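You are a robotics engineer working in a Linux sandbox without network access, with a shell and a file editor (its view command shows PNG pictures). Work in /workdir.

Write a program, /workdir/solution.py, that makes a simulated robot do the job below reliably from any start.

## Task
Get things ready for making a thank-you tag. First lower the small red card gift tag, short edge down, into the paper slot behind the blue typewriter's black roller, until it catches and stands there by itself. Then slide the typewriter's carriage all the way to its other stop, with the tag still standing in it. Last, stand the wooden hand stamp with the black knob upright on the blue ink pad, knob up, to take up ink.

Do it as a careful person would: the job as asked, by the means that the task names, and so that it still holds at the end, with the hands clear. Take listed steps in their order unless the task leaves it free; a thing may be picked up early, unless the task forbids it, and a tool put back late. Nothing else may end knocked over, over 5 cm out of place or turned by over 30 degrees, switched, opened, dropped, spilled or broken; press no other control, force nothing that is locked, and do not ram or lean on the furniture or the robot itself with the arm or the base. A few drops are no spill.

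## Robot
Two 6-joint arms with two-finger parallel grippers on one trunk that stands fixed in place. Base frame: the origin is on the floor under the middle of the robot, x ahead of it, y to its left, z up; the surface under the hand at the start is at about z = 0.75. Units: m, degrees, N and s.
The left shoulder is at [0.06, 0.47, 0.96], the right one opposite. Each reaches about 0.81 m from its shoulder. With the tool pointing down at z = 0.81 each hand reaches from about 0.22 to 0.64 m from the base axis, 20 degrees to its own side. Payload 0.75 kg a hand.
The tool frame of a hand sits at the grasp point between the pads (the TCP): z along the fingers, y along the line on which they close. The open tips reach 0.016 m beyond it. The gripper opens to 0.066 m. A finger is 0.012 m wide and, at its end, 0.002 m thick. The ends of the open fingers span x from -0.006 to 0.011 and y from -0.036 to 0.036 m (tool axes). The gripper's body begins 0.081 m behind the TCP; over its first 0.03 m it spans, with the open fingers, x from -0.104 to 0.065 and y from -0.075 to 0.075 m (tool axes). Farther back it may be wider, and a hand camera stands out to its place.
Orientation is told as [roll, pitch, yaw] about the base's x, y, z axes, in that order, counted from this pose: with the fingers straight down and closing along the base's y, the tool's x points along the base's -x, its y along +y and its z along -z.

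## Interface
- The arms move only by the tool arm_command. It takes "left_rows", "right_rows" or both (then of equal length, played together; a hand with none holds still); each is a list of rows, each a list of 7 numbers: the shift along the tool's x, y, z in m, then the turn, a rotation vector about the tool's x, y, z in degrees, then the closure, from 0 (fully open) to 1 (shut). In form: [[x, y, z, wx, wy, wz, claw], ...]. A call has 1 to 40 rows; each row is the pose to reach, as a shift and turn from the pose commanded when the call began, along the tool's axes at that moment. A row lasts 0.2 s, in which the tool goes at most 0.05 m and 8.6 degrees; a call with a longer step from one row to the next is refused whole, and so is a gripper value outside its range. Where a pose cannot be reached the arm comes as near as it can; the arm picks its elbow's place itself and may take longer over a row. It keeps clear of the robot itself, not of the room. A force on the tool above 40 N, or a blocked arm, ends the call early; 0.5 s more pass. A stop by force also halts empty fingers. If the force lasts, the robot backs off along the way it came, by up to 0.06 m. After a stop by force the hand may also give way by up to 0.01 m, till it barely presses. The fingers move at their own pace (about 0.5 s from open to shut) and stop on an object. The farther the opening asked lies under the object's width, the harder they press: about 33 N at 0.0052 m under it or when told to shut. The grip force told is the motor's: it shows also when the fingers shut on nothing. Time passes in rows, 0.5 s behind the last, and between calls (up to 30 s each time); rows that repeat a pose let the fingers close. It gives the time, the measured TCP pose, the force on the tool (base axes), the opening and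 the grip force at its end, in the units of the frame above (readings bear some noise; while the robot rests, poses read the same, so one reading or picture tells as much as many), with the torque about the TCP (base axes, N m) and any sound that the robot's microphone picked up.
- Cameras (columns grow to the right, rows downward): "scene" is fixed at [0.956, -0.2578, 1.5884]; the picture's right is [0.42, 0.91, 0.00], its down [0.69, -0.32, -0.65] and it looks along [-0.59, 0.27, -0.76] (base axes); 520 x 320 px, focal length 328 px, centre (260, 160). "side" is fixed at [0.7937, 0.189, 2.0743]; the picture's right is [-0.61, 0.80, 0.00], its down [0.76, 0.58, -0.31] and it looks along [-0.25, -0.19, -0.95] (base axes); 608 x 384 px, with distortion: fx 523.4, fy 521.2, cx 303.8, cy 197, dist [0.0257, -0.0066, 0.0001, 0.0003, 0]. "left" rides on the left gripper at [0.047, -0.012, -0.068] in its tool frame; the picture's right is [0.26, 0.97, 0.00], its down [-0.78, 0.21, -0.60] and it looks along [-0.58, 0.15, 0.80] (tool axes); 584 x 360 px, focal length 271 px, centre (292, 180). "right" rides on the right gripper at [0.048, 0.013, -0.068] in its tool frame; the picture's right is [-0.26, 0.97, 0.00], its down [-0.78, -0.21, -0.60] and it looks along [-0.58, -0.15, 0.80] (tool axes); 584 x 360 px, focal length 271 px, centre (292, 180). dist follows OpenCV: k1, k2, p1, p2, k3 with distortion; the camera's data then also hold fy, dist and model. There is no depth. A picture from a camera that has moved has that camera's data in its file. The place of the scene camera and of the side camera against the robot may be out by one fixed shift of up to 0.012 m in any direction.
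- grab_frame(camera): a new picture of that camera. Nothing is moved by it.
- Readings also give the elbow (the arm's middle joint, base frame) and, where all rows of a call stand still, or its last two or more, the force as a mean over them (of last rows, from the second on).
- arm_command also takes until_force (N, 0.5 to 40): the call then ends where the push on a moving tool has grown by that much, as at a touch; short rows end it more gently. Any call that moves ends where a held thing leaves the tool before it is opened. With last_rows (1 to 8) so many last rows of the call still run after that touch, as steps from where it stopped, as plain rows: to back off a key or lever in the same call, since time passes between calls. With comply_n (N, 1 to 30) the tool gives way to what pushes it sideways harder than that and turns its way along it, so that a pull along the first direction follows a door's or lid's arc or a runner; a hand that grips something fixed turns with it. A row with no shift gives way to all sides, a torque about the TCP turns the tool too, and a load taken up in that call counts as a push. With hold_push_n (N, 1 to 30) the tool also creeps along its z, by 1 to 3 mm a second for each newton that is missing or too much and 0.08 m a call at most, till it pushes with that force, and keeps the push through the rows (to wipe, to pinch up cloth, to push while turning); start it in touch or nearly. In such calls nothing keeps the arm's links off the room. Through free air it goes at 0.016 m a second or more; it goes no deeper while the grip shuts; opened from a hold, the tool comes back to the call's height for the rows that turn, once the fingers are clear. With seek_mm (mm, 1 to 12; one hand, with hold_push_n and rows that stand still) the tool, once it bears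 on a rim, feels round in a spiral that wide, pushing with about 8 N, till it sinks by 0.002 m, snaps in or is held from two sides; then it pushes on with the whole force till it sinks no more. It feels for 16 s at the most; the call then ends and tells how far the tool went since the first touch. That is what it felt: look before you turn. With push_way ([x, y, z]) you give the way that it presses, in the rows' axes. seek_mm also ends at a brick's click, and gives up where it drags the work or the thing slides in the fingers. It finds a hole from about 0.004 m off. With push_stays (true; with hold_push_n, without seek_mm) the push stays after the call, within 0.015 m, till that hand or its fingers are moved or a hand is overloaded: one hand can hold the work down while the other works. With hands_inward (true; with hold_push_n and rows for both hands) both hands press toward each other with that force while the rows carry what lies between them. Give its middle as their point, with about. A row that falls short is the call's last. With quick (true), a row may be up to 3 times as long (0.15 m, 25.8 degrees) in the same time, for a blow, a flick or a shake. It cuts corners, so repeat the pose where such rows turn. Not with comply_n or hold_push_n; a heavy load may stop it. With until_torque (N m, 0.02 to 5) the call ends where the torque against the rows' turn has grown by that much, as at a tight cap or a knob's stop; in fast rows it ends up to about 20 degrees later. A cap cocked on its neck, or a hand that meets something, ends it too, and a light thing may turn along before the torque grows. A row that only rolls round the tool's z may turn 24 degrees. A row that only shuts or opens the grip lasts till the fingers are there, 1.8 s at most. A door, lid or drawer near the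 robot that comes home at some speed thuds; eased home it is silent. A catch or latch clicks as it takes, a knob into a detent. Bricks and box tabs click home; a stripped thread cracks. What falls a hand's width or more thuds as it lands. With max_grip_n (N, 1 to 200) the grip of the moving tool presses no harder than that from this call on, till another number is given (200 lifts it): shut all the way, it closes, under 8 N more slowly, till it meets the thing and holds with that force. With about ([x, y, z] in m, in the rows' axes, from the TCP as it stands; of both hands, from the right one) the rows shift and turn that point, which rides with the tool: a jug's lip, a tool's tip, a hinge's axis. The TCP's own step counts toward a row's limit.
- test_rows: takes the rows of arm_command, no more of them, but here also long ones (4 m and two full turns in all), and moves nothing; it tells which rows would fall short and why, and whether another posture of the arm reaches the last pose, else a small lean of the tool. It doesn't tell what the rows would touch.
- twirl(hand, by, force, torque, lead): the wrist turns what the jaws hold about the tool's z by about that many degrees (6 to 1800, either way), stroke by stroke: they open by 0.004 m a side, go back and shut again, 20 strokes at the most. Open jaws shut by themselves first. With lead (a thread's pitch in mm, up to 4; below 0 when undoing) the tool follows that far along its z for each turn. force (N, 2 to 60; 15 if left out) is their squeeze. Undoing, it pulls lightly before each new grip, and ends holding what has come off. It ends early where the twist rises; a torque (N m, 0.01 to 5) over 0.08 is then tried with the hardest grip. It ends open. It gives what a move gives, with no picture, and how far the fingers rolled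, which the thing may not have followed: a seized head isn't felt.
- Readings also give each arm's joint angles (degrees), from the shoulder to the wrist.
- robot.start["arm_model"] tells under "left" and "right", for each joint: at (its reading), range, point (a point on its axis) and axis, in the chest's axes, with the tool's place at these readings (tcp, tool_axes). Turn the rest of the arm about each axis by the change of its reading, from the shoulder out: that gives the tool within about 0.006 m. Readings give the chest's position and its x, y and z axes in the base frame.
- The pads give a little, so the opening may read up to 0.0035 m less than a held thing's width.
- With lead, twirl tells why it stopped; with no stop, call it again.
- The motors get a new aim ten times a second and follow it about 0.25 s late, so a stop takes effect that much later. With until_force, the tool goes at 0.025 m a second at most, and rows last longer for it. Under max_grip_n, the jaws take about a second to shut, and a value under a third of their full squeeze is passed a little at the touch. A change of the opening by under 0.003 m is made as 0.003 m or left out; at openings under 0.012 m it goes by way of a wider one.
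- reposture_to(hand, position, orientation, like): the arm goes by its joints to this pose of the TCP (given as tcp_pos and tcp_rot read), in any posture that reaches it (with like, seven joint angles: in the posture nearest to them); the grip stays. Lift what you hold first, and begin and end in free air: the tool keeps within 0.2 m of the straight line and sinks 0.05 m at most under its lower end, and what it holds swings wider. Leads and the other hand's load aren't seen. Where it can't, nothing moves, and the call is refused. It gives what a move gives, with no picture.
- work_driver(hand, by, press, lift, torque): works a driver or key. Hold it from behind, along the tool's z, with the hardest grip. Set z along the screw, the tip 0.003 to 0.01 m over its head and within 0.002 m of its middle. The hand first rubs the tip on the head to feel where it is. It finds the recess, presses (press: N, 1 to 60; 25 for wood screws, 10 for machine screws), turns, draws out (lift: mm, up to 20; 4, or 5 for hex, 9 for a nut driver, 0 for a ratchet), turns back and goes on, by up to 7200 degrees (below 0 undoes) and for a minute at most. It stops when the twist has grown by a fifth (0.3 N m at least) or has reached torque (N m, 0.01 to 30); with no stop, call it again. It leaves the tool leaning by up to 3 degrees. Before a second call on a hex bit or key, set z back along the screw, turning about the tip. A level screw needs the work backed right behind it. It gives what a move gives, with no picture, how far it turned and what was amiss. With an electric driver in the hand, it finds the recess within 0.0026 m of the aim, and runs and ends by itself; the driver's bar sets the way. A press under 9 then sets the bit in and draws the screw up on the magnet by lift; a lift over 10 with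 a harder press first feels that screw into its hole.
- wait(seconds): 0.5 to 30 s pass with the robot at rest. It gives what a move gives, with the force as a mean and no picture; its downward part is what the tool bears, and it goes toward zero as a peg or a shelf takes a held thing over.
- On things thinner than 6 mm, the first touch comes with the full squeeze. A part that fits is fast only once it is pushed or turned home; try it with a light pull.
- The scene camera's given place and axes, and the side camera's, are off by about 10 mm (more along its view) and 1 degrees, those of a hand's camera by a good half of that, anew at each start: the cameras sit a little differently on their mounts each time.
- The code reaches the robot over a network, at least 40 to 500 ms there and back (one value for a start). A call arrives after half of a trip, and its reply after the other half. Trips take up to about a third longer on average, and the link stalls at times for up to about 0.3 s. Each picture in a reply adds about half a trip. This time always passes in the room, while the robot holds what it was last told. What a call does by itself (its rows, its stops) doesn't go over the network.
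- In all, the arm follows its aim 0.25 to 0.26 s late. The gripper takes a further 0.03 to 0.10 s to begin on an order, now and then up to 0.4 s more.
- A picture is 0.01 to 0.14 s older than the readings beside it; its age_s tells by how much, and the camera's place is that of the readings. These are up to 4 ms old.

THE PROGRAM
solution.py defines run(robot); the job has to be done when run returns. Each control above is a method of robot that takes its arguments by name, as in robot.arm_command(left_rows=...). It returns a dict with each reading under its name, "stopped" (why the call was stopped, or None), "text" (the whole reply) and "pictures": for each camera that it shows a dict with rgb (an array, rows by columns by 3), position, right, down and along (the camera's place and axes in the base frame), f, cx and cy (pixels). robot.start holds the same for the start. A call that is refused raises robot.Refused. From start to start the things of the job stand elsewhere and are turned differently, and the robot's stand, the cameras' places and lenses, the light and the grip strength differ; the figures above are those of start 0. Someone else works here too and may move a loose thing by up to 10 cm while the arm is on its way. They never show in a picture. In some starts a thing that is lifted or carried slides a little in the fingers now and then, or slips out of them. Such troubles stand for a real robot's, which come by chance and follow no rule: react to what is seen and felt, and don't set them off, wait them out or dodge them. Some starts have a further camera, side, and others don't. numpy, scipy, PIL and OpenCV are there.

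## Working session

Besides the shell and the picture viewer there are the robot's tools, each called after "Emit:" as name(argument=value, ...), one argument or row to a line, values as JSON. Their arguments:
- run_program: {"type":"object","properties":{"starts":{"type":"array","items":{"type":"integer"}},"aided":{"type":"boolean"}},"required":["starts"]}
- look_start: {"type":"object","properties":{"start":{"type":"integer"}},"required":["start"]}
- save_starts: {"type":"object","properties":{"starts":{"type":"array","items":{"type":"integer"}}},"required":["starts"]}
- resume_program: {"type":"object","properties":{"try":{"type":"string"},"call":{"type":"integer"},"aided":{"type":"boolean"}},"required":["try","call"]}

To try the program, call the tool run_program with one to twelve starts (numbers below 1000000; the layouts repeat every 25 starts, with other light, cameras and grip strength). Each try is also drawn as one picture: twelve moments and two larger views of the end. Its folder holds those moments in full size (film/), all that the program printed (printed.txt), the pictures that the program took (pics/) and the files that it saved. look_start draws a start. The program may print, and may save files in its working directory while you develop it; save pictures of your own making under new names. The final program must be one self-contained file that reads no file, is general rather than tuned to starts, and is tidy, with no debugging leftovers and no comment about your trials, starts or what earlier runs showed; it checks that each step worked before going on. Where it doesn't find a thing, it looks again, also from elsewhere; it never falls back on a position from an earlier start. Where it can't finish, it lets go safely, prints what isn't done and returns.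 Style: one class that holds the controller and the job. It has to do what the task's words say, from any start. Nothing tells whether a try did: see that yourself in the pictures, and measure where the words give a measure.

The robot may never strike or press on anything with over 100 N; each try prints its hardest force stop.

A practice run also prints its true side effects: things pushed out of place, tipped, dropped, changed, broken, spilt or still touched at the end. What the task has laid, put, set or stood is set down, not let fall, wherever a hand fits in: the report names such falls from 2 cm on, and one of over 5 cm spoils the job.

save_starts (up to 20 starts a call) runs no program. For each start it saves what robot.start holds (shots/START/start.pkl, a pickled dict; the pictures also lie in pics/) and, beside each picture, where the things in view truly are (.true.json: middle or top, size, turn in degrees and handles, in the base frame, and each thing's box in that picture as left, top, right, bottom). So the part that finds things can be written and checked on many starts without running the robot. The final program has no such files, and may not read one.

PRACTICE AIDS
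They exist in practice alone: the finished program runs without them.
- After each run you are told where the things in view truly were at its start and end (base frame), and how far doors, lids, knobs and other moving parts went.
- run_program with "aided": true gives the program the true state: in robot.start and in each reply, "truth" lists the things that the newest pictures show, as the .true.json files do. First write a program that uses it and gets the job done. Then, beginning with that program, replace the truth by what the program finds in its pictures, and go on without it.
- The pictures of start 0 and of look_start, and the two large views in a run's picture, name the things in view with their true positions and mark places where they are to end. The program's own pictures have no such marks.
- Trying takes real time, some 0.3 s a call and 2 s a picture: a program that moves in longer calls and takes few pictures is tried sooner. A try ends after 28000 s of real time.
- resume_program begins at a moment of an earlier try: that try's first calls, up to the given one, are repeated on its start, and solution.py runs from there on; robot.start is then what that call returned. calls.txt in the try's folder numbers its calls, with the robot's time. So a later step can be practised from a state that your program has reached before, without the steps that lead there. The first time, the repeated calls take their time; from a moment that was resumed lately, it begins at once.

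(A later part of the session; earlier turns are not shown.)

```bash
cd /workdir && cat src/p4_job.py
```

```text
    def spot(self, view, name):
        """Finds a loose thing in a view, near where it was or anywhere else; tells whether it showed."""
        before = self.beliefs()
        near = self.known(name) and self.refit(view, name, (12, 12, 0, 0, 0, 8))
        if near < NEEDED[name] + 0.2:
            after = self.beliefs()
            self.believe(before)
            if self.find(view, name, max(NEEDED[name], near) + 0.08):
                return True
            self.believe(after)
        return near > 0

    def see_typewriter(self, view, search=False, discount=0.0):
        """Fits the typewriter and its carriage to a view; tells whether the typewriter showed."""
        seen = self.known("typewriter") and self.fit(view, "typewriter", discount=discount)
        if search and seen < 0.85 and self.find(view, "typewriter", seen + 0.05):
            seen = True
            if not self.known("carriage"):
                self.place("carriage", pose(), (0.5, 0, 0.7, 0, 0, 0), "typewriter")
            self.loosen("carriage", (0, 3, 0, 0, 0, 0))
        if seen and not self.fit(view, "carriage", discount=discount) and search:
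            self.refit(view, "carriage", (0, 30, 0, 0, 0, 0))
        return seen > 0

    def watch_typewriter(self, hand, discount=0.0):
        """A hand's view of the typewriter, which has to be where it was; if need be, one from higher up."""
        for again in (False, True):
            if again:
                self.move(hand, pose((0, 0, 0.03)) @ self.where(hand))
            view = self.picture(hand)
            if self.see_typewriter(view, discount=discount):
                return view
        raise Trouble("the typewriter does not show where it was")

    def look_round(self):
        """Looks for everything that is loose with the fixed cameras; tells whether the typewriter showed."""
        seen = False
        for camera in self.fixed_cameras:
            view = self.picture(camera)
            seen |= self.see_typewriter(view, True)
            for name in ("tag", "pad", "stamp"):
                if self.bodies[name].parent is None:
                    self.spot(view, name)
        return seen

    def overlook(self, hand, x, y):
        """A pose at a safe height from which the hand's camera sees a place on the table, clear of the fingers."""
        out = np.array([x, y]) - self.arms[hand].points[0, :2]
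        azimuth = np.degrees(np.arctan2(out[1], out[0]))
        tilt = np.clip(100 * (np.linalg.norm(out) - 0.45), -15, 25)
        tool = aiming((0, 0, SAFE_HEIGHT), heading(azimuth, tilt), heading(azimuth + 90, 90))
        eye = self.bodies[hand + " eye"].anchor[:3, 3]
        seen = apply(tool, eye + 0.33 * unit([-0.38, -5 * eye[1], 1]))
        return pose((x - seen[0], y - seen[1], 0)) @ tool

    def seek(self, hand, name):
        """Looks for a loose thing with a hand's camera: first where it was last seen, then from other places."""
        places = [self.where(name)[:2, 3]] if self.known(name) else []
        for x, y in places + LOOKOUTS[hand]:
            if self.posture(hand, self.overlook(hand, x, y)) is not None:
                self.swing(hand, self.overlook(hand, x, y))
                view = self.picture(hand)
                self.see_typewriter(view)
                if self.spot(view, name):
                    return
        raise Trouble(f"the {name} is nowhere to be seen")

    def sight_typewriter(self, hand):
        """Looks at the typewriter from two postures, which also tells how far the arm's joint readings are off."""
        side, sightings = 1 if hand == "left" else -1, 0
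        for x, y, azimuth, tilt in ((-0.15, 0.07, 180, 10), (-0.1, 0.2, -90, 20), (-0.18, 0.12, 180, 0),
                                    (-0.05, 0.17, -130, 25), (-0.2, 0.03, 180, 15)):
            frame = self.where("typewriter") if self.known("typewriter") else upright(0.5, -0.05, 0, 0)
            closing = (0, 1, 0) if azimuth == 180 else heading(side * azimuth + 90, 90)
            goal = frame @ aiming((x, side * y, SAFE_HEIGHT - TABLE_TOP), heading(side * azimuth, tilt), closing)
            if sightings < 2 and self.posture(hand, goal) is not None:
                self.swing(hand, goal)
                sightings += self.see_typewriter(self.picture(hand), True)
        self.park(hand)
        if not sightings:
            raise Trouble("the typewriter is nowhere to be seen")

    def survey(self):
        """Learns where each hand's camera sits from the fingers that it shows, and finds the things."""
        for hand, side in zip(HANDS, (1, -1)):
            self.withdraw(hand)
            for x, y in ((0.39, 0.44), (0.45, 0.38), (0.42, 0.52)):
                self.swing(hand, aiming((x, side * y + 0.04, SAFE_HEIGHT), heading(180, 15), (0, 1, 0)))
                view = self.picture(hand)
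                self.bodies[hand].model = gripper_model(self.arms[hand].width, DARK)
                if self.fit(view, hand, tries=20):
                    break
            else:
                raise Trouble(f"the {hand} camera does not show the fingers")
        self.look_round()
        for hand in HANDS:
            self.sight_typewriter(hand)

    # ------------------------------------------------------------ holding things

    def lane(self, tool):
        """The way out from a grasp: a little up, back along the fingers, then straight up."""
        back = pose((0, 0, 0.012)) @ tool @ pose((0, 0, -0.08))
        return [tool, back, pose((0, 0, SAFE_HEIGHT - back[2, 3])) @ back]

    def in_hand(self, name):
        return self.bodies[name].parent == CARRIER[name]

    def take_up(self, name, held, doubt):
        """Shuts the fingers on a thing, which from now on goes with the hand."""
        self.grip(CARRIER[name], 0)
        self.bodies[name].home = self.where(name)
        self.place(name, held, doubt, CARRIER[name])

    def check_hold(self, name, view=None):
        """Measures how a thing sits in the fingers, and forgets where it is if it has left them."""
        hand = CARRIER[name]
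        view = view or self.picture(hand)
        seen = any(self.refit(view, name, scale * SLIDES[name]) for scale in (1, 2.5))
        if not (seen if name == "tag" else self.arms[hand].width > 0.008):
            self.place(name, None, np.zeros(6))
            raise Trouble(f"the {name} is not in the fingers")

    def carrying(self, name, goal):
        """The hand's pose at which what it holds is at this goal."""
        return goal @ inverse(self.where(name)) @ self.where(CARRIER[name])

    def set_down(self, name, goal):
        """Lowers a thing the last bit to where it rests, lets go of it and draws back."""
        hand = CARRIER[name]
        self.glide(hand, pose((0, 0, -0.003)) @ self.carrying(name, goal), 0.004, False)
        self.relax(hand)
        self.place(name, goal, (3, 3, 1, 1, 1, 3))
        self.grip(hand, KNOB_OPENING)
        self.arms[hand].way_in = self.lane(self.where(hand))[1]
        self.move(hand, self.arms[hand].way_in, pace=0.015)

    def put_back(self, name):
        """Takes what a hand holds back to where it came from."""
        hand, home = CARRIER[name], self.bodies[name].home
        self.withdraw(hand)
        low, back, top = self.lane(self.carrying(name, home))
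        self.swing(hand, top)
        self.move(hand, back)
        self.move(hand, pose((0, 0, 0.012)) @ low, 0.003, 0.015)
        self.set_down(name, home)
        self.withdraw(hand)

    # ------------------------------------------------------------ the tag

    def tag_in_slot(self, height):
        """The tag's pose with its foot at this height. It comes in a little from the side, toward the slot's middle."""
        aside = 0.005 + 0.4 * (height - SLOT_FLOOR)
        return self.where("carriage") @ pose((SLOT_MOUTH, -aside, height + TAG_HALF), (0, np.pi / 2, 0))

    def tag_foot(self):
        """The middle of the tag's lower edge in the carriage's frame, and how far the tag leans (degrees)."""
        tag = inverse(self.where("carriage")) @ self.where("tag")
        return apply(tag, (TAG_HALF, 0, 0)), np.degrees(np.arccos(np.clip(-tag[2, 0], -1, 1)))

    def take_tag(self):
        """Takes the tag by a corner that overhangs its pot."""
        self.seek("right", "tag")
        if self.where("tag")[2, 3] < TABLE_TOP + POT_HEIGHT / 2:
            raise Trouble("the tag lies flat on the table")
        corner = (-0.041, -0.02, 0)
        for lean in (30, 35, 40, 45, 50):
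            held = inverse(aiming(corner, heading(lean, 90), (0, 0, 1)))
            angles = self.posture("right", self.tag_in_slot(SLOT_LIP + 0.03) @ inverse(held))
            if angles is not None and angles[2] > 48:
                break

        def goal(back, up):
            grasp = aiming(corner, heading(lean, 80), (0, 0, 1))
            return pose((0, 0, up)) @ self.where("tag") @ grasp @ pose((0, 0, -back))

        self.swing("right", goal(0.08, 0.13))
        self.grip("right", 0.032)
        self.arms["right"].way_in = goal(0.08, 0.03)
        for back, up in ((0.08, 0.03), (0.04, 0.004), (0, 0.004)):
            self.move("right", goal(back, up), 0.003 if back else 0.002, 0.03 if back else 0.015)
            seen = self.spot(self.picture("right"), "tag")
            if not seen or gap(self.where("right"), goal(back, up))[0] > 0.006 + 0.4 * back:
                raise Trouble("the tag is not where it was")
        self.take_up("tag", held, (3, 0.5, 3, 1.5, 1.5, 3))
        self.arms["right"].way_in = None
        self.move("right", pose((0, 0, 0.05)) @ self.where("right"), pace=0.015)
        self.check_hold("tag")
        self.withdraw("right")

    def lower_to(self, height):
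        """Brings the tag's foot to a height over or in the slot. Gives where both hands' cameras then see the foot."""
        moved = self.glide("right", self.carrying("tag", self.tag_in_slot(height)), 0.008, height > SLOT_LIP)
        self.refit(self.watch_typewriter("left"), "tag", SLIDES["tag"])
        view = self.picture("right")
        self.see_typewriter(view)
        self.check_hold("tag", view)
        foot, lean = self.tag_foot()
        astray = abs(foot[0]) > 0.005 or foot[2] > max(height, SLOT_FLOOR + 0.006) + 0.006 or lean > 8
        if not moved or astray and height < SLOT_LIP:
            raise Trouble("the tag does not go straight into the slot")
        return foot

    def lower_tag(self):
        """Lowers the tag in stages to the slot's floor and lets go of it, while the other hand's camera watches."""
        self.swing("left", self.where("carriage") @ aiming((-0.06, 0.2, 0.22), heading(-80, 28), (1, 0.17, 0)))
        self.watch_typewriter("left")
        self.swing("right", pose((0, -0.03, 0)) @ self.carrying("tag", self.tag_in_slot(SLOT_LIP + 0.08)))
        self.check_hold("tag")
        for above in (0.04, 0.02):
            self.lower_to(SLOT_LIP + above)
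        if all(abs(self.lower_to(SLOT_LIP + 0.008)[0] - SLOT_MOUTH) > near for near in (0.002, 0.002, 0.0025, 0.004)):
            raise Trouble("the tag does not line up with the slot")
        for depth in (0.005, 0.02):
            self.lower_to(SLOT_LIP - depth)
        if all(self.lower_to(SLOT_FLOOR - 0.001)[2] > SLOT_FLOOR + near for near in (0.002, 0.003, 0.005)):
            raise Trouble("the tag does not reach the slot's floor")
        self.place("tag", inverse(self.where("carriage")) @ self.where("tag"), (2, 2, 1, 2, 5, 2), "carriage")
        self.grip("right", 0.03)
        self.arms["right"].way_in = self.where("right") @ pose((0, 0, -0.06))
        self.withdraw("right")
        self.park("left")

    def inspect(self):
        """Looks at the carriage from above, and makes sure that the tag stands in it."""
        self.swing("right", self.where("carriage") @ aiming((-0.11, -0.13, 0.26), heading(50, 5), heading(140, 90)))
        view = self.watch_typewriter("right")
        self.refit(view, "carriage", (0, 15, 0, 0, 0, 0))
        seen = any(self.refit(view, "tag", (2, along, 2, 2, 8, 8)) for along in (8, 30))
        middle = (inverse(self.where("carriage")) @ self.where("tag"))[:3, 3] - (0, 0, SLOT_FLOOR + TAG_HALF)
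        if not seen or (np.abs(middle) > (0.012, 0.06, 0.01)).any() or self.tag_foot()[1] > 20:
            raise Trouble("the tag does not stand in the slot")

    def insert_tag(self):
        if self.bodies["tag"].parent is None:
            self.take_tag()
        if self.in_hand("tag"):
            self.lower_tag()
        self.inspect()

    # ------------------------------------------------------------ the carriage

    def travel(self):
        return (inverse(self.where("typewriter")) @ self.where("carriage"))[1, 3]

    def push_carriage(self):
        """Takes the roller's right knob and pushes the carriage along until it goes no farther."""
        def knob(back, up):
            fingers = heading(81, 43)
            grasp = aiming(np.add(ROLLER_END, (0, -back, up)), fingers, np.cross(fingers, (0, 1, 0)))
            return self.where("carriage") @ grasp

        arm = self.arms["right"]
        self.swing("right", knob(0.04, 0.15))
        self.grip("right", 0.045)
        self.watch_typewriter("right")
        self.move("right", knob(0.015, 0.04), 0.004)
        self.watch_typewriter("right", 0.2)  # from so near, much of the outline lies in shade
        arm.way_in = knob(0.02, 0.05)
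        self.move("right", knob(0, 0), 0.003, 0.015)
        self.grip("right", 0, max_grip_n=20)
        start, along = self.where("right"), self.where("typewriter")[:3, 1]
        first = aim = travel = self.travel()
        force, stalls = 16, 0
        while arm.width > 0.018 and travel < TRAVEL + 0.012 and stalls < np.clip(1000 * (TRAVEL - travel) + 2, 1, 5):
            aim = min(aim, travel + 0.002) + np.clip(TRAVEL + 0.002 - travel, 0.002, 0.03)
            moved = self.haul("right", pose((aim - first) * along) @ start, force * along)
            last, travel = travel, first + (self.where("right") - start)[:3, 3] @ along
            stalls = stalls + 1 if travel - last < (0.0007 if moved else 0.0015) else 0
            if (stalls or aim - travel > 0.004) and travel < TRAVEL - 0.002:
                force = min(force + 4, 32)
        self.relax("right")
        self.grip("right", 0.04, max_grip_n=200)
        self.place("carriage", pose((0, min(travel, TRAVEL), 0)), (0.5, 4, 0.7, 0, 0, 0), "typewriter")
        self.loosen("typewriter", (2, 2, 0, 0, 0, 0.5))
        arm.way_in = pose((0, -0.02, 0.05)) @ self.where("right")
        self.withdraw("right")
        self.watch_typewriter("right")

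    def slide_carriage(self):
        if self.travel() < TRAVEL - 0.003:
            self.push_carriage()
        self.inspect()
        if self.travel() < TRAVEL - 0.003:
            raise Trouble("the carriage is short of its stop")
        self.park("right")

    # ------------------------------------------------------------ the stamp

    def crowding(self, tool, held, travel):
        """The cost of how near a grasp's lane leads past the typewriter, with the carriage so far along."""
        low, back, top = (inverse(self.where("typewriter")) @ step for step in self.lane(tool))
        steps = [low, between(low, back, 0.3), between(low, back, 0.65), back, between(back, top, 0.3)]
        distance, room = room_by_typewriter(travel), np.inf
        for step in steps:
            room = min(room, distance(apply(step, hand_skin())), distance(apply(step @ held, stamp_skin())) + 0.006)
            if room < 0.002:
                return np.inf
        return 3000 * max(0, 0.025 - room) + 10000 * max(0, 0.012 - room)

    def strain(self, tool):
        """The cost of how awkward a grasp's lane is for the left arm, and the joint angles at the lane's top."""
        arm, angles = self.arms["left"], self.posture("left", tool)
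        headroom = apply(tool, hand_skin())[:, 2].min() - TABLE_TOP
        if angles is None or headroom < 0.008:
            return np.inf, arm.angles
        cost = 0
        for step in self.lane(tool):
            last, (angles, reached) = angles, self.reach("left", step, angles)
            spare = min(((angles - arm.limits - JOINT_ROOM) * [[1], [-1]]).min(), angles[4] * np.sign(last[4]) - 18)
            if not reached or spare < -7:
                return np.inf, arm.angles
            cost = max(cost, 4 * max(0, 3 - spare) + max(0, 35 - abs(angles[4])) + max(0, 55 - angles[2])
                       + 0.1 * abs(angles[3]))
        return cost + 8000 * max(0, 0.02 - headroom), angles

    def stamp_on_pad(self, turn, spot=(0, 0)):
        return self.where("pad") @ pose((*spot, PAD_HEIGHT), (0, 0, turn))

    def settings(self, held):
        """For each turn on the pad of the stamp, held like this: the cost of each spot, and the joint angles."""
        costs, postures = np.full((len(TURNS), len(PAD_SPOTS)), np.inf), []
        for row, turn in zip(costs, TURNS):
            strain, angles = self.strain(self.stamp_on_pad(turn) @ inverse(held))
            if strain < np.inf:
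                row[:] = [strain + self.crowding(self.stamp_on_pad(turn, spot) @ inverse(held), held, TRAVEL)
                          for spot in PAD_SPOTS]
            postures.append(angles)
        return costs, np.array(postures)

    def plan_grasp(self, travel):
        """The best grasp on the stamp's knob, the way to the pad included: its cost, pose and joint angles."""
        best = (np.inf, None, None)
        for tilt in KNOB_TILTS:
            if best[0] < abs(tilt) + 15:
                break
            first = aiming((0, 0, KNOB_HEIGHT), heading(0, tilt), (0, 1, 0))
            costs, postures = self.settings(inverse(first))
            for k, turn in enumerate(TURNS if costs.min() + abs(tilt) < best[0] else ()):
                grasp = pose(turn=(0, 0, turn)) @ first
                tool = self.where("stamp") @ grasp
                strain, angles = self.strain(tool)
                onward = costs + np.roll(overhang_costs(), k, axis=0) + swing_cost(postures, angles)[:, None]
                cost = (abs(tilt) + strain + self.crowding(tool, inverse(grasp), travel) + onward.min()
                        + swing_cost(self.arms["left"].angles, angles))
                if cost < best[0]:
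                    best = (cost, grasp, angles)
        return best

    def plan_setting(self):
        """The best pose on the pad for the stamp as it is held, and the joint angles atop its lane."""
        held = inverse(self.where("left")) @ self.where("stamp")
        costs, postures = self.settings(held)
        costs += overhang_costs() + swing_cost(postures, self.arms["left"].angles)[:, None]
        if costs.min() == np.inf:
            self.put_back("stamp")
            raise Trouble("there is no clear way to the pad with the stamp held like this")
        turn, spot = np.unravel_index(costs.argmin(), costs.shape)
        standing = self.stamp_on_pad(TURNS[turn], PAD_SPOTS[spot])
        angles = self.reach("left", self.lane(standing @ inverse(held))[2], postures[turn])[0]
        return inverse(self.where("pad")) @ standing, angles

    def check_unmoved(self, view, name, planned):
        """Makes sure, as far as a view tells, that a thing is near enough to where it was for the way planned."""
        missing = len(self.outline_of(view, name).points) > 60 and not self.spot(view, name)
        far, turn = gap(planned, self.where(name))
        if missing or far > 0.02 or turn > 20:
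            raise Trouble(f"the {name} is not where it was")

    def take_stamp(self):
        """Takes the stamp by its knob and lifts it."""
        _, grasp, angles = self.plan_grasp(TRAVEL if self.travel() > TRAVEL / 2 else 0)
        if grasp is None:
            raise Trouble("there is no clear way to take the stamp to the pad")
        planned = self.where("stamp")
        self.swing("left", None, angles)
        self.grip("left", KNOB_OPENING)
        self.arms["left"].way_in = self.lane(planned @ grasp)[1]
        for back in (0.09, 0.04, 0):
            self.move("left", self.where("stamp") @ grasp @ pose((0, 0, -back)), 0.003 + 0.05 * back, 0.015 + 0.2 * back)
            self.check_unmoved(self.picture("left"), "stamp", planned)
        self.take_up("stamp", inverse(grasp), (3, 1, 3, 2, 5, 5))
        self.move("left", pose((0, 0, 0.012)) @ self.where("left"), pace=0.01)
        self.withdraw("left")
        self.check_hold("stamp")

    def set_stamp(self):
        """Stands the stamp on the pad and lets go of it."""
        standing, angles = self.plan_setting()
        planned = self.where("pad")
        self.swing("left", None, angles)
        self.check_hold("stamp")
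        self.arms["left"].way_in = self.lane(self.carrying("stamp", planned @ standing))[1]
        for back in (0.08, 0.04, 0):
            goal = pose((0, 0, 0.012)) @ self.carrying("stamp", self.where("pad") @ standing) @ pose((0, 0, -back))
            self.move("left", goal, 0.004, 0.015 + 0.2 * back)
            view = self.picture("left")
            self.check_hold("stamp", view)
            self.check_unmoved(view, "pad", planned)
        self.set_down("stamp", self.where("pad") @ standing)
        self.withdraw("left")

    def inked(self):
        """Looks at the pad and the stamp; tells whether the stamp stands upright on the felt."""
        self.seek("left", "pad")
        self.seek("left", "stamp")
        stamp = inverse(self.where("pad")) @ self.where("stamp")
        return stamp[2, 2] > 0.99 and (np.abs(stamp[:3, 3] - (0, 0, PAD_HEIGHT)) < (0.03, 0.022, 0.005)).all()

    def take_stamp_early(self):
        """Picks the stamp up at once if the carriage is going to be in the way of that."""
        if not self.in_hand("stamp") and not self.inked() and self.plan_grasp(TRAVEL)[0] > self.plan_grasp(0)[0] + 15:
            self.take_stamp()

    def ink_stamp(self):
        if not self.in_hand("stamp") and not self.inked():
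            self.take_stamp()
        if self.in_hand("stamp"):
            self.set_stamp()
            if not self.inked():
                raise Trouble("the stamp does not stand upright on the pad")
        self.park("left")

    # ------------------------------------------------------------ the whole job

    def regroup(self, afresh):
        """Takes both hands out of the way and finds out how things stand; afresh, also how far the arms are off."""
        for name, hand in CARRIER.items():
            self.withdraw(hand)
            with suppress(Trouble):
                if self.in_hand(name):
                    self.check_hold(name)
        for hand in HANDS:
            self.park(hand)
        if not self.look_round() or afresh:
            for name, hand in CARRIER.items():
                if not self.in_hand(name):
                    self.doubt_arm(hand)
                    self.sight_typewriter(hand)

    def persist(self, step):
        """Does a step; after a setback it regroups and begins the step anew, a few times."""
        for attempt in range(1, TRIES + 1):
            try:
                self.leniency = 0.04 * max(0, attempt - 2)
                if attempt > 1:
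                    self.regroup(attempt > 2)
                return step()
            except (Trouble, self.robot.Refused) as trouble:
                print(f"Setback: {trouble}.")
        raise Trouble("too many setbacks")

    def let_go(self):
        """Puts back what the hands hold and takes them out of the way, as far as that can be done."""
        for name, hand in CARRIER.items():
            with suppress(Trouble, self.robot.Refused):
                if self.in_hand(name):
                    self.put_back(name)
                self.park(hand)

    def run(self):
        parts = [("standing the tag in the slot", [self.survey, self.insert_tag]),
                 ("sliding the carriage to its other stop", [self.take_stamp_early, self.slide_carriage]),
                 ("standing the stamp on the ink pad", [self.ink_stamp]),
                 ("making sure that the tag and the carriage have stayed", [self.slide_carriage])]
        try:
            while parts:
                for step in parts[0][1]:
                    self.persist(step)
                del parts[0]
        except Trouble:
            self.let_go()
        print("Not done: " + "; ".join(label for label, _ in parts) + "." if parts else "The job is done.")


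def run(robot):
    TagJob(robot).run()
```

```bash
cd /workdir && cat src/p1_vis.py src/p2_models.py
```

```text
# ---------------------------------------------------------------- geometry

def unit(v):
    v = np.asarray(v, float)
    return v / np.linalg.norm(v, axis=-1, keepdims=True)


def pose(position=(0, 0, 0), turn=(0, 0, 0)):
    """A 4 x 4 pose from a position and a rotation vector (radians) or matrix."""
    turn = np.asarray(turn, float)
    result = np.eye(4)
    result[:3, :3] = turn if turn.ndim == 2 else cv2.Rodrigues(turn)[0]
    result[:3, 3] = position
    return result


def inverse(frame):
    return pose(-frame[:3, :3].T @ frame[:3, 3], frame[:3, :3].T)


def apply(frame, points):
    return np.asarray(points, float) @ frame[:3, :3].T + frame[:3, 3]


def box(x, y, z, bevel=0.0):
    """The corners of a box over three ranges, with its edges bevelled."""
    low, high = np.sort([x, y, z], axis=1).T
    signs = np.array([[a, b, c] for a in (-1, 1) for b in (-1, 1) for c in (-1, 1)])
    inner = (low + high) / 2 + signs * ((high - low) / 2 - bevel)
    return np.vstack([inner + signs * bevel * axis for axis in np.eye(3)]) if bevel else inner


def turned(axis, centre, profile, sides=16):
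    """Points of a round body about a frame axis, from (place along it, radius) pairs."""
    angles = np.arange(sides) * 2 * np.pi / sides
    return np.vstack([np.insert(np.c_[np.cos(angles), np.sin(angles)] * radius + centre, axis, along, axis=1)
                      for along, radius in profile])


def shape(parts):
    """A model made of convex parts, each given as (points, colour)."""
    edges, normals, planes, starts, edge_part, faces = [], [], [], [], [], []
    for number, (corners, _) in enumerate(parts):
        hull = ConvexHull(corners)
        for face, (triangle, beside) in enumerate(zip(hull.simplices, hull.neighbors)):
            for k, other in enumerate(beside):
                pair = hull.equations[[face, other], :3]
                if other > face and pair[0] @ pair[1] < 0.9999:
                    a, b = corners[np.delete(triangle, k)]
                    cuts = np.linspace(a, b, int(np.linalg.norm(b - a) / 0.015) + 2)
                    for piece in zip(cuts, cuts[1:]):
                        edges.append(piece)
                        normals.append(pair)
                        edge_part.append(number)
        starts.append(sum(map(len, planes)))
        planes.append(np.unique(hull.equations.round(6), axis=0))
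        faces.extend(corners[hull.simplices])
    return SimpleNamespace(edges=np.array(edges), normals=np.array(normals), edge_part=np.array(edge_part),
                           planes=np.vstack(planes), starts=np.array(starts), faces=faces,
                           colours=np.array([colour for _, colour in parts]))


def cast(model, origin, rays):
    """How far along each ray the model is hit, and the colour there."""
    slope = (rays @ model.planes[:, :3].T).astype(np.float32)
    slope[slope == 0] = 1e-12
    reach = -(model.planes[:, :3] @ origin + model.planes[:, 3]).astype(np.float32) / slope
    enter = np.maximum.reduceat(np.where(slope < 0, reach, -np.inf), model.starts, axis=1)
    leave = np.minimum.reduceat(np.where(slope > 0, reach, np.inf), model.starts, axis=1)
    depth = np.where((0 < enter) & (enter < leave), enter, np.inf)
    return depth.min(axis=1), model.colours[depth.argmin(axis=1)]


def skin(model, spacing):
    """Points all over a model's surface."""
    points = []
    for face in model.faces:
        count = int(np.linalg.norm(face - np.roll(face, 1, axis=0), axis=1).max() / spacing) + 1
        i, j = np.triu_indices(count + 1)
        points.append(np.c_[i, j - i, count - j] @ face / count)
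    points = np.vstack(points)
    return points[np.unique((points / spacing).round(), axis=0, return_index=True)[1]]


def distance_to(points, cell=0.003):
    """A function that tells how near some other points come to these, up to about 0.04 m."""
    low = points.min(axis=0) - 14 * cell
    cells = np.rint((points - low) / cell).astype(int)
    free = np.ones(cells.max(axis=0) + 15, bool)
    free[tuple(cells.T)] = False
    field = distance_transform_edt(free, cell)
    return lambda others: map_coordinates(field, (others - low).T / cell, order=0, mode="nearest").min()


# ---------------------------------------------------------------- pictures

def ramp(value, low, high):
    return np.clip((value - low) / (high - low), 0, 1)


def colour_maps(rgb):
    """For each colour of the models, how well each pixel fits it (0 to 1)."""
    r, g, b = cv2.GaussianBlur(rgb.astype(np.float32), (0, 0), 0.7).transpose(2, 0, 1)
    glare, clipped = ramp(np.minimum(r, g), 235, 250) * ramp(g - b, 2, 10), r > 250
    table = (g > 1.15 * b) & (r > 0.95 * g) & (r < 1.35 * g) & (g > 90) & ~clipped
    if table.mean() > 0.02:  # the table's known tint tells the camera's colour cast
        r = r * np.clip(1.094 * np.median(g[table] / r[table]), 0.9, 1.1)
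        b = b * np.clip(0.705 * np.median(g[table] / b[table]), 0.87, 1.15) ** 0.5
    top = np.maximum(np.maximum(r, g), b)
    scale = top + 25
    light = np.clip(np.percentile(top, 85), 130, 255)
    maps = np.zeros((8,) + top.shape, np.float32)
    maps[RED] = ramp((r - g - 0.9 * np.abs(g - b)) / scale, 0.10, 0.22) * ramp(top, 50, 90)
    maps[NAVY] = ramp((b - g - 1.2 * np.abs(g - r)) / scale, 0.04, 0.16)
    maps[BLUE] = ramp((np.minimum(g, b + 10) - r) / scale, 0.03, 0.13) * (1 - maps[NAVY])
    warm = ramp((r - b) / scale, 0.08, 0.2) * ramp(top / light, 0.25, 0.4) * (1 - maps[RED])
    redness = np.log((r + 5) / (g + 5)) - 0.4 * np.log((g + 5) / (b + 5))
    plain = (warm > 0.8) & ~clipped
    maps[WOOD] = warm * ramp(redness - (np.median(redness[plain]) if plain.any() else 0), 0.015, 0.14)
    maps[WHITE] = (ramp(np.minimum(np.minimum(r, g), b) / light, 0.55, 0.77) * (1 - maps[BLUE])
                   * (1 - ramp((r - b) / scale, 0.12, 0.22)))
    maps[DARK] = (1 - ramp(top / light, 0.3, 0.85)) * (1 - maps[[BLUE, NAVY, RED]].max(axis=0))
    maps[TABLE] = np.maximum(warm - maps[WOOD], glare) * (1 - maps[DARK] / 3)
    return maps


def make_view(picture):
    """A picture without lens distortion, with its colour maps and its camera's stated pose."""
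    rgb, f, centre = np.asarray(picture["rgb"]), picture["f"], (picture["cx"] - 0.5, picture["cy"] - 0.5)
    if picture.get("dist") is not None:
        lens = np.array([[f, 0, centre[0]], [0, picture.get("fy", f), centre[1]], [0, 0, 1]])
        plain = np.array([[f, 0, centre[0]], [0, f, centre[1]], [0, 0, 1]])
        rgb = cv2.undistort(rgb, lens, np.asarray(picture["dist"], float), None, plain)
    axes = Rotation.from_matrix(np.column_stack([picture[k] for k in ("right", "down", "along")])).as_matrix()
    return SimpleNamespace(rgb=rgb.astype(np.float32), maps=colour_maps(rgb), f=f, centre=np.array(centre),
                           size=np.array(rgb.shape[1::-1]), stated=pose(picture["position"], axes))


def project(view, points):
    """Pixels of points given in the camera's frame."""
    return points[..., :2] / np.maximum(points[..., 2:], 1e-3) * view.f + view.centre


def rays_at(view, pixels):
    return np.c_[(pixels - view.centre) / view.f, np.ones(len(pixels))]


def in_picture(view, pixels, margin=2):
    return ((pixels > margin) & (pixels < view.size - 1 - margin)).all(axis=-1)


def see(view, scene, pixels):
    """Depth and colour at these pixels of a scene: a list of (model, pose in the camera's frame)."""
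    rays = rays_at(view, pixels)
    depth, colour = np.full(len(rays), np.inf), np.full(len(rays), TABLE)
    for model, frame in scene:
        hit, tint = cast(model, inverse(frame)[:3, 3], rays @ frame[:3, :3])
        colour = np.where(hit < depth, tint, colour)
        depth = np.minimum(hit, depth)
    return depth, colour


def outline(view, model, frame, scene, count):
    """Up to so many points on those borders of a model that show as a change of colour."""
    eye = inverse(frame)[:3, 3]
    ends = model.edges
    facing = np.einsum("efk,ek->ef", model.normals, eye - ends[:, 0]) > 0
    seen = apply(frame, ends)
    pixels = project(view, seen)
    chosen = np.flatnonzero((facing[:, 0] != facing[:, 1]) & (seen[..., 2] > 0.01).all(axis=1)
                            & in_picture(view, pixels).any(axis=1))
    length = np.linalg.norm(pixels[chosen, 0] - pixels[chosen, 1], axis=1)
    total = np.cumsum(length)
    spacing = max(1.5, length.sum() / (2 * count))
    marks = np.arange(spacing / 2, length.sum(), spacing)
    index = np.searchsorted(total, marks)
    edge, share = chosen[index], ((total[index] - marks) / length[index])[:, None]
    points = ends[edge, 0] * share + ends[edge, 1] * (1 - share)
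    seen = apply(frame, points)
    pixels = project(view, seen)
    along = project(view, apply(frame, points + 1e-4 * unit(ends[edge, 1] - ends[edge, 0]))) - pixels
    out = unit(along[:, ::-1] * [1, -1] + 1e-12)
    outward = project(view, apply(frame, points + 1e-4 * model.normals[edge].sum(axis=1))) - pixels
    out *= np.where((out * outward).sum(axis=1) < 0, -1, 1)[:, None]
    keep = np.flatnonzero(in_picture(view, pixels, 4) & (seen[:, 2] > 0.02))
    inside = model.colours[model.edge_part[edge]]
    probes = pixels[keep] + np.array([-0.3, -2, 0.8, 2.5])[:, None, None] * out[keep]
    depth, colour = (a.reshape(4, -1) for a in see(view, scene, probes.reshape(-1, 2)))
    good = ((colour[:2] == inside[keep]).all(axis=0) & (colour[2] == colour[3]) & (colour[2] != inside[keep])
            & (colour != OTHER).all(axis=0) & (depth[2] > seen[keep, 2] - 0.004))
    keep = keep[good]
    keys = inside[keep] == WHITE  # they count for less, since they would fit as well one key farther along
    weight = np.where(keys, min(1, (0.6 * (~keys).sum() + 5) / (keys.sum() + 1)), 1)
    return SimpleNamespace(points=points[keep], pixels=pixels[keep], out=out[keep], inside=inside[keep],
                           outside=colour[2][good], slack=np.maximum(1.5, 0.0007 * view.f / seen[keep, 2]),
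                           weight=weight / max(weight.sum(), 1))


def contrast(view, line, pixels):
    """How much more the pixels (any number for each outline point) look like its inside than its outside."""
    x, y = np.moveaxis(np.clip(np.rint(pixels), 0, view.size - 1).astype(int), -1, 0)
    return view.maps[line.inside, y, x] - view.maps[line.outside, y, x]


def find_edges(view, line, reach):
    """For each outline point: how far outward the picture's border lies (pixels), and how clear it is."""
    steps = np.arange(-reach - 3, reach + 4)
    pixels = line.pixels + steps[:, None, None] * line.out
    profile = contrast(view, line, pixels)
    count = 2 * reach + 1
    drop = sum(profile[3 - k:3 - k + count] - profile[3 + k:3 + k + count] for k in (1, 2, 3)) / 6
    drop *= in_picture(view, pixels[3:-3])
    best = (drop - 0.15 * np.abs(steps[3:-3, None]) / reach).argmax(axis=0)
    clear = drop[best, np.arange(len(best))]
    near = np.arange(-2.5, 2.6, 0.5)
    pixels = line.pixels + (best - reach + near[:, None])[..., None] * line.out
    tint = np.stack([map_coordinates(view.rgb[..., c], [pixels[..., 1], pixels[..., 0]], order=1, mode="nearest")
                     for c in range(3)], axis=-1)
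    slope = np.maximum((np.diff(tint, axis=0) * (tint[-1] - tint[0])).sum(axis=-1), 0) ** 2 + 1e-6
    return best - reach + (slope * (near[:-1, None] + 0.25)).sum(axis=0) / slope.sum(axis=0), clear


def best_shift(view, line, pixels, radius):
    """The shift of an outline's pixels at which it fits the picture best, and how well it fits there."""
    step = max(1.0, radius / 14)
    steps = np.arange(-radius, radius + step / 2, step)
    shifts = np.stack(np.meshgrid(steps, steps), axis=-1).reshape(-1, 1, 2)
    probe = (1 + 0.8 * step) * line.out
    moved = pixels + shifts
    fits = (contrast(view, line, moved - probe) - contrast(view, line, moved + probe)) * in_picture(view, moved)
    scores = fits @ line.weight / 2 - 0.03 * np.linalg.norm(shifts[:, 0], axis=1) / radius
    return shifts[scores.argmax(), 0], scores.max()


def patches(view, eye, clues, count=3):
    """Places over the table where patches of colour show; a clue is (colour, height, radius)."""
    x, y = np.meshgrid(np.arange(0.1, 0.9, 0.004), np.arange(-0.75, 0.75, 0.004))
    strength = np.ones(x.shape)
    for colour, height, radius in clues:
        points = apply(inverse(eye), np.stack([x, y, np.full(x.shape, TABLE_TOP + height)], axis=-1))
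        plan = cv2.remap(view.maps[colour], project(view, points).astype(np.float32), None, cv2.INTER_LINEAR)
        near, wide = (cv2.GaussianBlur(plan, (0, 0), size * radius / 0.004) for size in (0.6, 1.5))
        strength *= np.maximum(near - wide, 0) ** (1 / len(clues))
    peaks = (strength == cv2.dilate(strength, np.ones((15, 15)))) & (strength > 0.04)
    return np.c_[x[peaks], y[peaks]][np.argsort(-strength[peaks])[:count]]


# ---------------------------------------------------------------- the things' shapes (mm)

def model_of(parts):
    return shape([(np.asarray(points, float) / 1000, colour) for points, colour in parts])


def typewriter_model():
    """Origin on the table under the slot's middle; the keys lie toward -x."""
    parts = [(box((-256.3, 13.3), (-147.8, 147.8), (0, 18), 2), BLUE),
             (np.vstack([box((-153.9, -41.6), (-144.6, 144.6), (5, 69.8), 3),
                         box((-122.9, -41.6), (-144.6, 144.6), (5, 86.8), 3)]), BLUE),
             (box((-43.6, 12), (-129.3, 129.3), (5, 70.3)), DARK),
             ([[-52, 14, 93], [-52, -14, 93], [-100, 45, 93], [-100, -45, 93], [-112, 0, 93], [-80, 0, 90]], OTHER),
             (box((-253, -234), (-72, 72), (18, 38)), OTHER)]
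    for side in (1, -1):
        cheek = (side * 133.5, side * 148)
        parts.append((np.vstack([box((-254.6, -153.9), cheek, (5, 30.8), 2),
                                 box((-158.9, -153.9), cheek, (5, 64.8), 2)]), BLUE))
    for row, keys in enumerate((10, 10, 9, 7)):
        for key in range(keys):
            centre, top = (-158 - 21 * row, 112.3 - 11.2 * row - 22.5 * key), 71 - 9 * row
            parts.append((turned(2, centre, [(top - 0.5, 7.6), (top, 7.6)], 12), WHITE))
    return model_of(parts)


def carriage_model():
    """In the typewriter's frame: rail, roller, paper slot, return lever, end plates and roller knobs."""
    parts = [(box((-37.5, 11.7), (-144.6, 144.6), (76.6, 82.2)), DARK),
             (turned(1, (-22, 99.9), [(-124.8, 13), (-122.3, 15.2), (122.3, 15.2), (124.8, 13)], 24), DARK),
             ([[x, y, z] for y in (-100, 100) for x, z in ((-8.9, 107.3), (5.6, 123.6), (5, 83), (-5, 83))], DARK),
             ([[x, y, z] for y in (126, 134) for x, z in ((-108, 120), (-108, 128), (-15, 120), (-15, 112))], OTHER),
             (box((-140, -107), (127, 133), (112, 134)), OTHER)]
    knob = ((141, 10.8), (143, 12.8), (160, 12.8), (162, 10.8))
    for side in (1, -1):
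        parts.append((box((-36.6, 10.9), (side * 131.6, side * 139.5), (82.2, 114.8), 1), BLUE))
        parts.append((turned(1, (-22, 99.9), [(side * y, radius) for y, radius in knob]), DARK))
    return model_of(parts)


def tag_model():
    """Origin in the middle; the end with the cut corners lies toward +x."""
    return model_of([([[x, side * y, z] for side in (1, -1) for z in (-0.6, 0.6)
                       for x, y in ((-50, 25), (35, 25), (50, 12))], RED)])


def stamp_model():
    return model_of([(box((-28, 28), (-13, 13), (0, 3.5)), OTHER),
                     (box((-30, 30), (-14.8, 14.8), (3.5, 18), 1.5), WOOD),
                     (turned(2, (0, 0), [(18, 6.8), (40.5, 5.5)], 20), DARK),
                     (turned(2, (0, 0), [(40.5, 5.5), (55, 13.9), (68, 9.1)], 20), DARK)])


def pad_model():
    return model_of([(box((-50, 50), (-37.5, 37.5), (0, 13.5), 3), DARK),
                     (box((-44.8, 44.8), (-32.2, 32.2), (13, 15)), NAVY)])


@lru_cache
def gripper_model(width, colour=OTHER):
    """In the tool's frame: both fingers with their roots, and the body."""
    finger = np.array([[side * x, y, z] for side in (1, -1)
                       for x, y, z in ((5.3, 0.5, 16), (5.3, 1.7, 16), (21.4, 4.6, -40), (18, 23, -40))])
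    root = np.vstack([turned(1, (15, -52.4), [(4.4, 11.1), (24.3, 11.1)], 12), box((-30, 20), (6, 24.3), (-80, -45)),
                      [[-21.4, 5.6, -40], [-18, 23, -40]]])
    parts = [((points + [0, 500 * width, 0]) * [1, side, 1], tint)
             for side in (1, -1) for points, tint in ((finger, colour), (root, OTHER))]
    return model_of(parts + [(box((-104, 65), (-75, 75), (-111, -81)), OTHER),
                             (box((20, 75), (-38, 38), (-100, -78)), OTHER),
                             (box((-45, 60), (-45, 45), (-220, -111)), OTHER)])


@lru_cache
def hand_skin():
    """Points on the open gripper and round its camera, in the tool's frame."""
    camera = model_of([(box((32, 62), (-27, 27), (-83, -55), 6), OTHER)])
    return np.vstack([skin(model, 0.008) for model in (gripper_model(KNOB_OPENING), camera)])


@lru_cache
def stamp_skin():
    return skin(stamp_model(), 0.008)


@lru_cache
def room_by_typewriter(travel):
    """Like distance_to, in the typewriter's frame, with the carriage so far along and the tag standing in it."""
    tag = apply(pose((0, 0, SLOT_FLOOR + TAG_HALF), (0, np.pi / 2, 0)), skin(tag_model(), 0.003))
    carried = np.vstack([skin(carriage_model(), 0.003), tag]) + (0, travel, 0)
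    return distance_to(np.vstack([skin(typewriter_model(), 0.003), carried]))


@lru_cache
def overhang_costs():
    """For each turn of the stamp on the pad and each spot: the cost of coming near the rim of the felt."""
    sides = np.abs([np.cos(TURNS), np.sin(TURNS)]).T @ [[0.028, 0.013], [0.013, 0.028]]
    margin = ((0.045, 0.032) - sides[:, None] - np.abs(PAD_SPOTS)).min(axis=2)
    return np.where(margin > 0, 1500 * np.maximum(0.01 - margin, 0), np.inf) + 600 * np.linalg.norm(PAD_SPOTS, axis=1)


# ---------------------------------------------------------------- arms

def turn_of(frame):
    return Rotation.from_matrix(frame[:3, :3]).as_rotvec()


def upright(x, y, height, yaw):
    return pose([x, y, TABLE_TOP + height], [0, 0, yaw])


def heading(azimuth, tilt):
    """The direction that leans from straight down by tilt toward azimuth (degrees)."""
    azimuth, tilt = np.radians([azimuth, tilt])
    return np.array([np.cos(azimuth) * np.sin(tilt), np.sin(azimuth) * np.sin(tilt), -np.cos(tilt)])


def aiming(position, along, closing):
    """A tool pose from the direction of its fingers and the line on which they close."""
    z = unit(along)
    x = unit(np.cross(closing, z))
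    return pose(position, np.column_stack([x, np.cross(z, x), z]))


def between(a, b, share):
    return pose(share * (b[:3, 3] - a[:3, 3])) @ a @ pose(turn=share * turn_of(inverse(a) @ b))


def gap(a, b):
    """Distance (m) and angle (degrees) between two poses."""
    return np.linalg.norm(a[:3, 3] - b[:3, 3]), np.degrees(np.linalg.norm(turn_of(inverse(a) @ b)))


def swing_cost(angles, others):
    return 0.04 * np.abs(angles - others).sum(axis=-1)


def frame_from(position, axes):
    return pose(position, Rotation.from_matrix(np.transpose(axes)).as_matrix())


def make_arm(model, chest):
    return SimpleNamespace(at=np.array(model["at"])[JOINTS], limits=np.array(model["range"])[JOINTS].T,
                           points=apply(chest, model["point"])[JOINTS],
                           axes=unit(np.array(model["axis"])[JOINTS]) @ chest[:3, :3].T,
                           tool=chest @ frame_from(model["tcp"], model["tool_axes"]),
                           play=np.array(JOINT_PLAY), claw=0.0, way_in=None)


def forward(arm, angles):
    """The tool's pose at these joint angles, and a point on each joint's axis with its direction."""
    frame, points, axes = np.eye(4), [], []
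    for point, axis, angle in zip(arm.points, arm.axes, np.radians(angles - arm.at)):
        points.append(apply(frame, point))
        axes.append(frame[:3, :3] @ axis)
        turn = cv2.Rodrigues(axis * angle)[0]
        frame = frame @ pose(point - turn @ point, turn)
    return frame @ arm.tool, np.array(points), np.array(axes)


def solve(arm, goal, angles):
    """Joint angles near the given ones that come closest to a tool pose, and whether they reach it."""
    for _ in range(40):
        tool, points, axes = forward(arm, angles)
        miss = np.r_[goal[:3, 3] - tool[:3, 3], 0.2 * turn_of(goal @ inverse(tool))]
        if np.linalg.norm(miss) < 2e-5:
            break
        slopes = np.vstack([np.cross(axes, tool[:3, 3] - points).T, 0.2 * axes.T])
        step = np.degrees(np.linalg.solve(slopes.T @ slopes + 1e-5 * np.eye(6), slopes.T @ miss))
        angles = np.clip(angles + step * min(1, 25 / np.abs(step).max()), *arm.limits)
    return angles, np.linalg.norm(miss) < 1e-3
```

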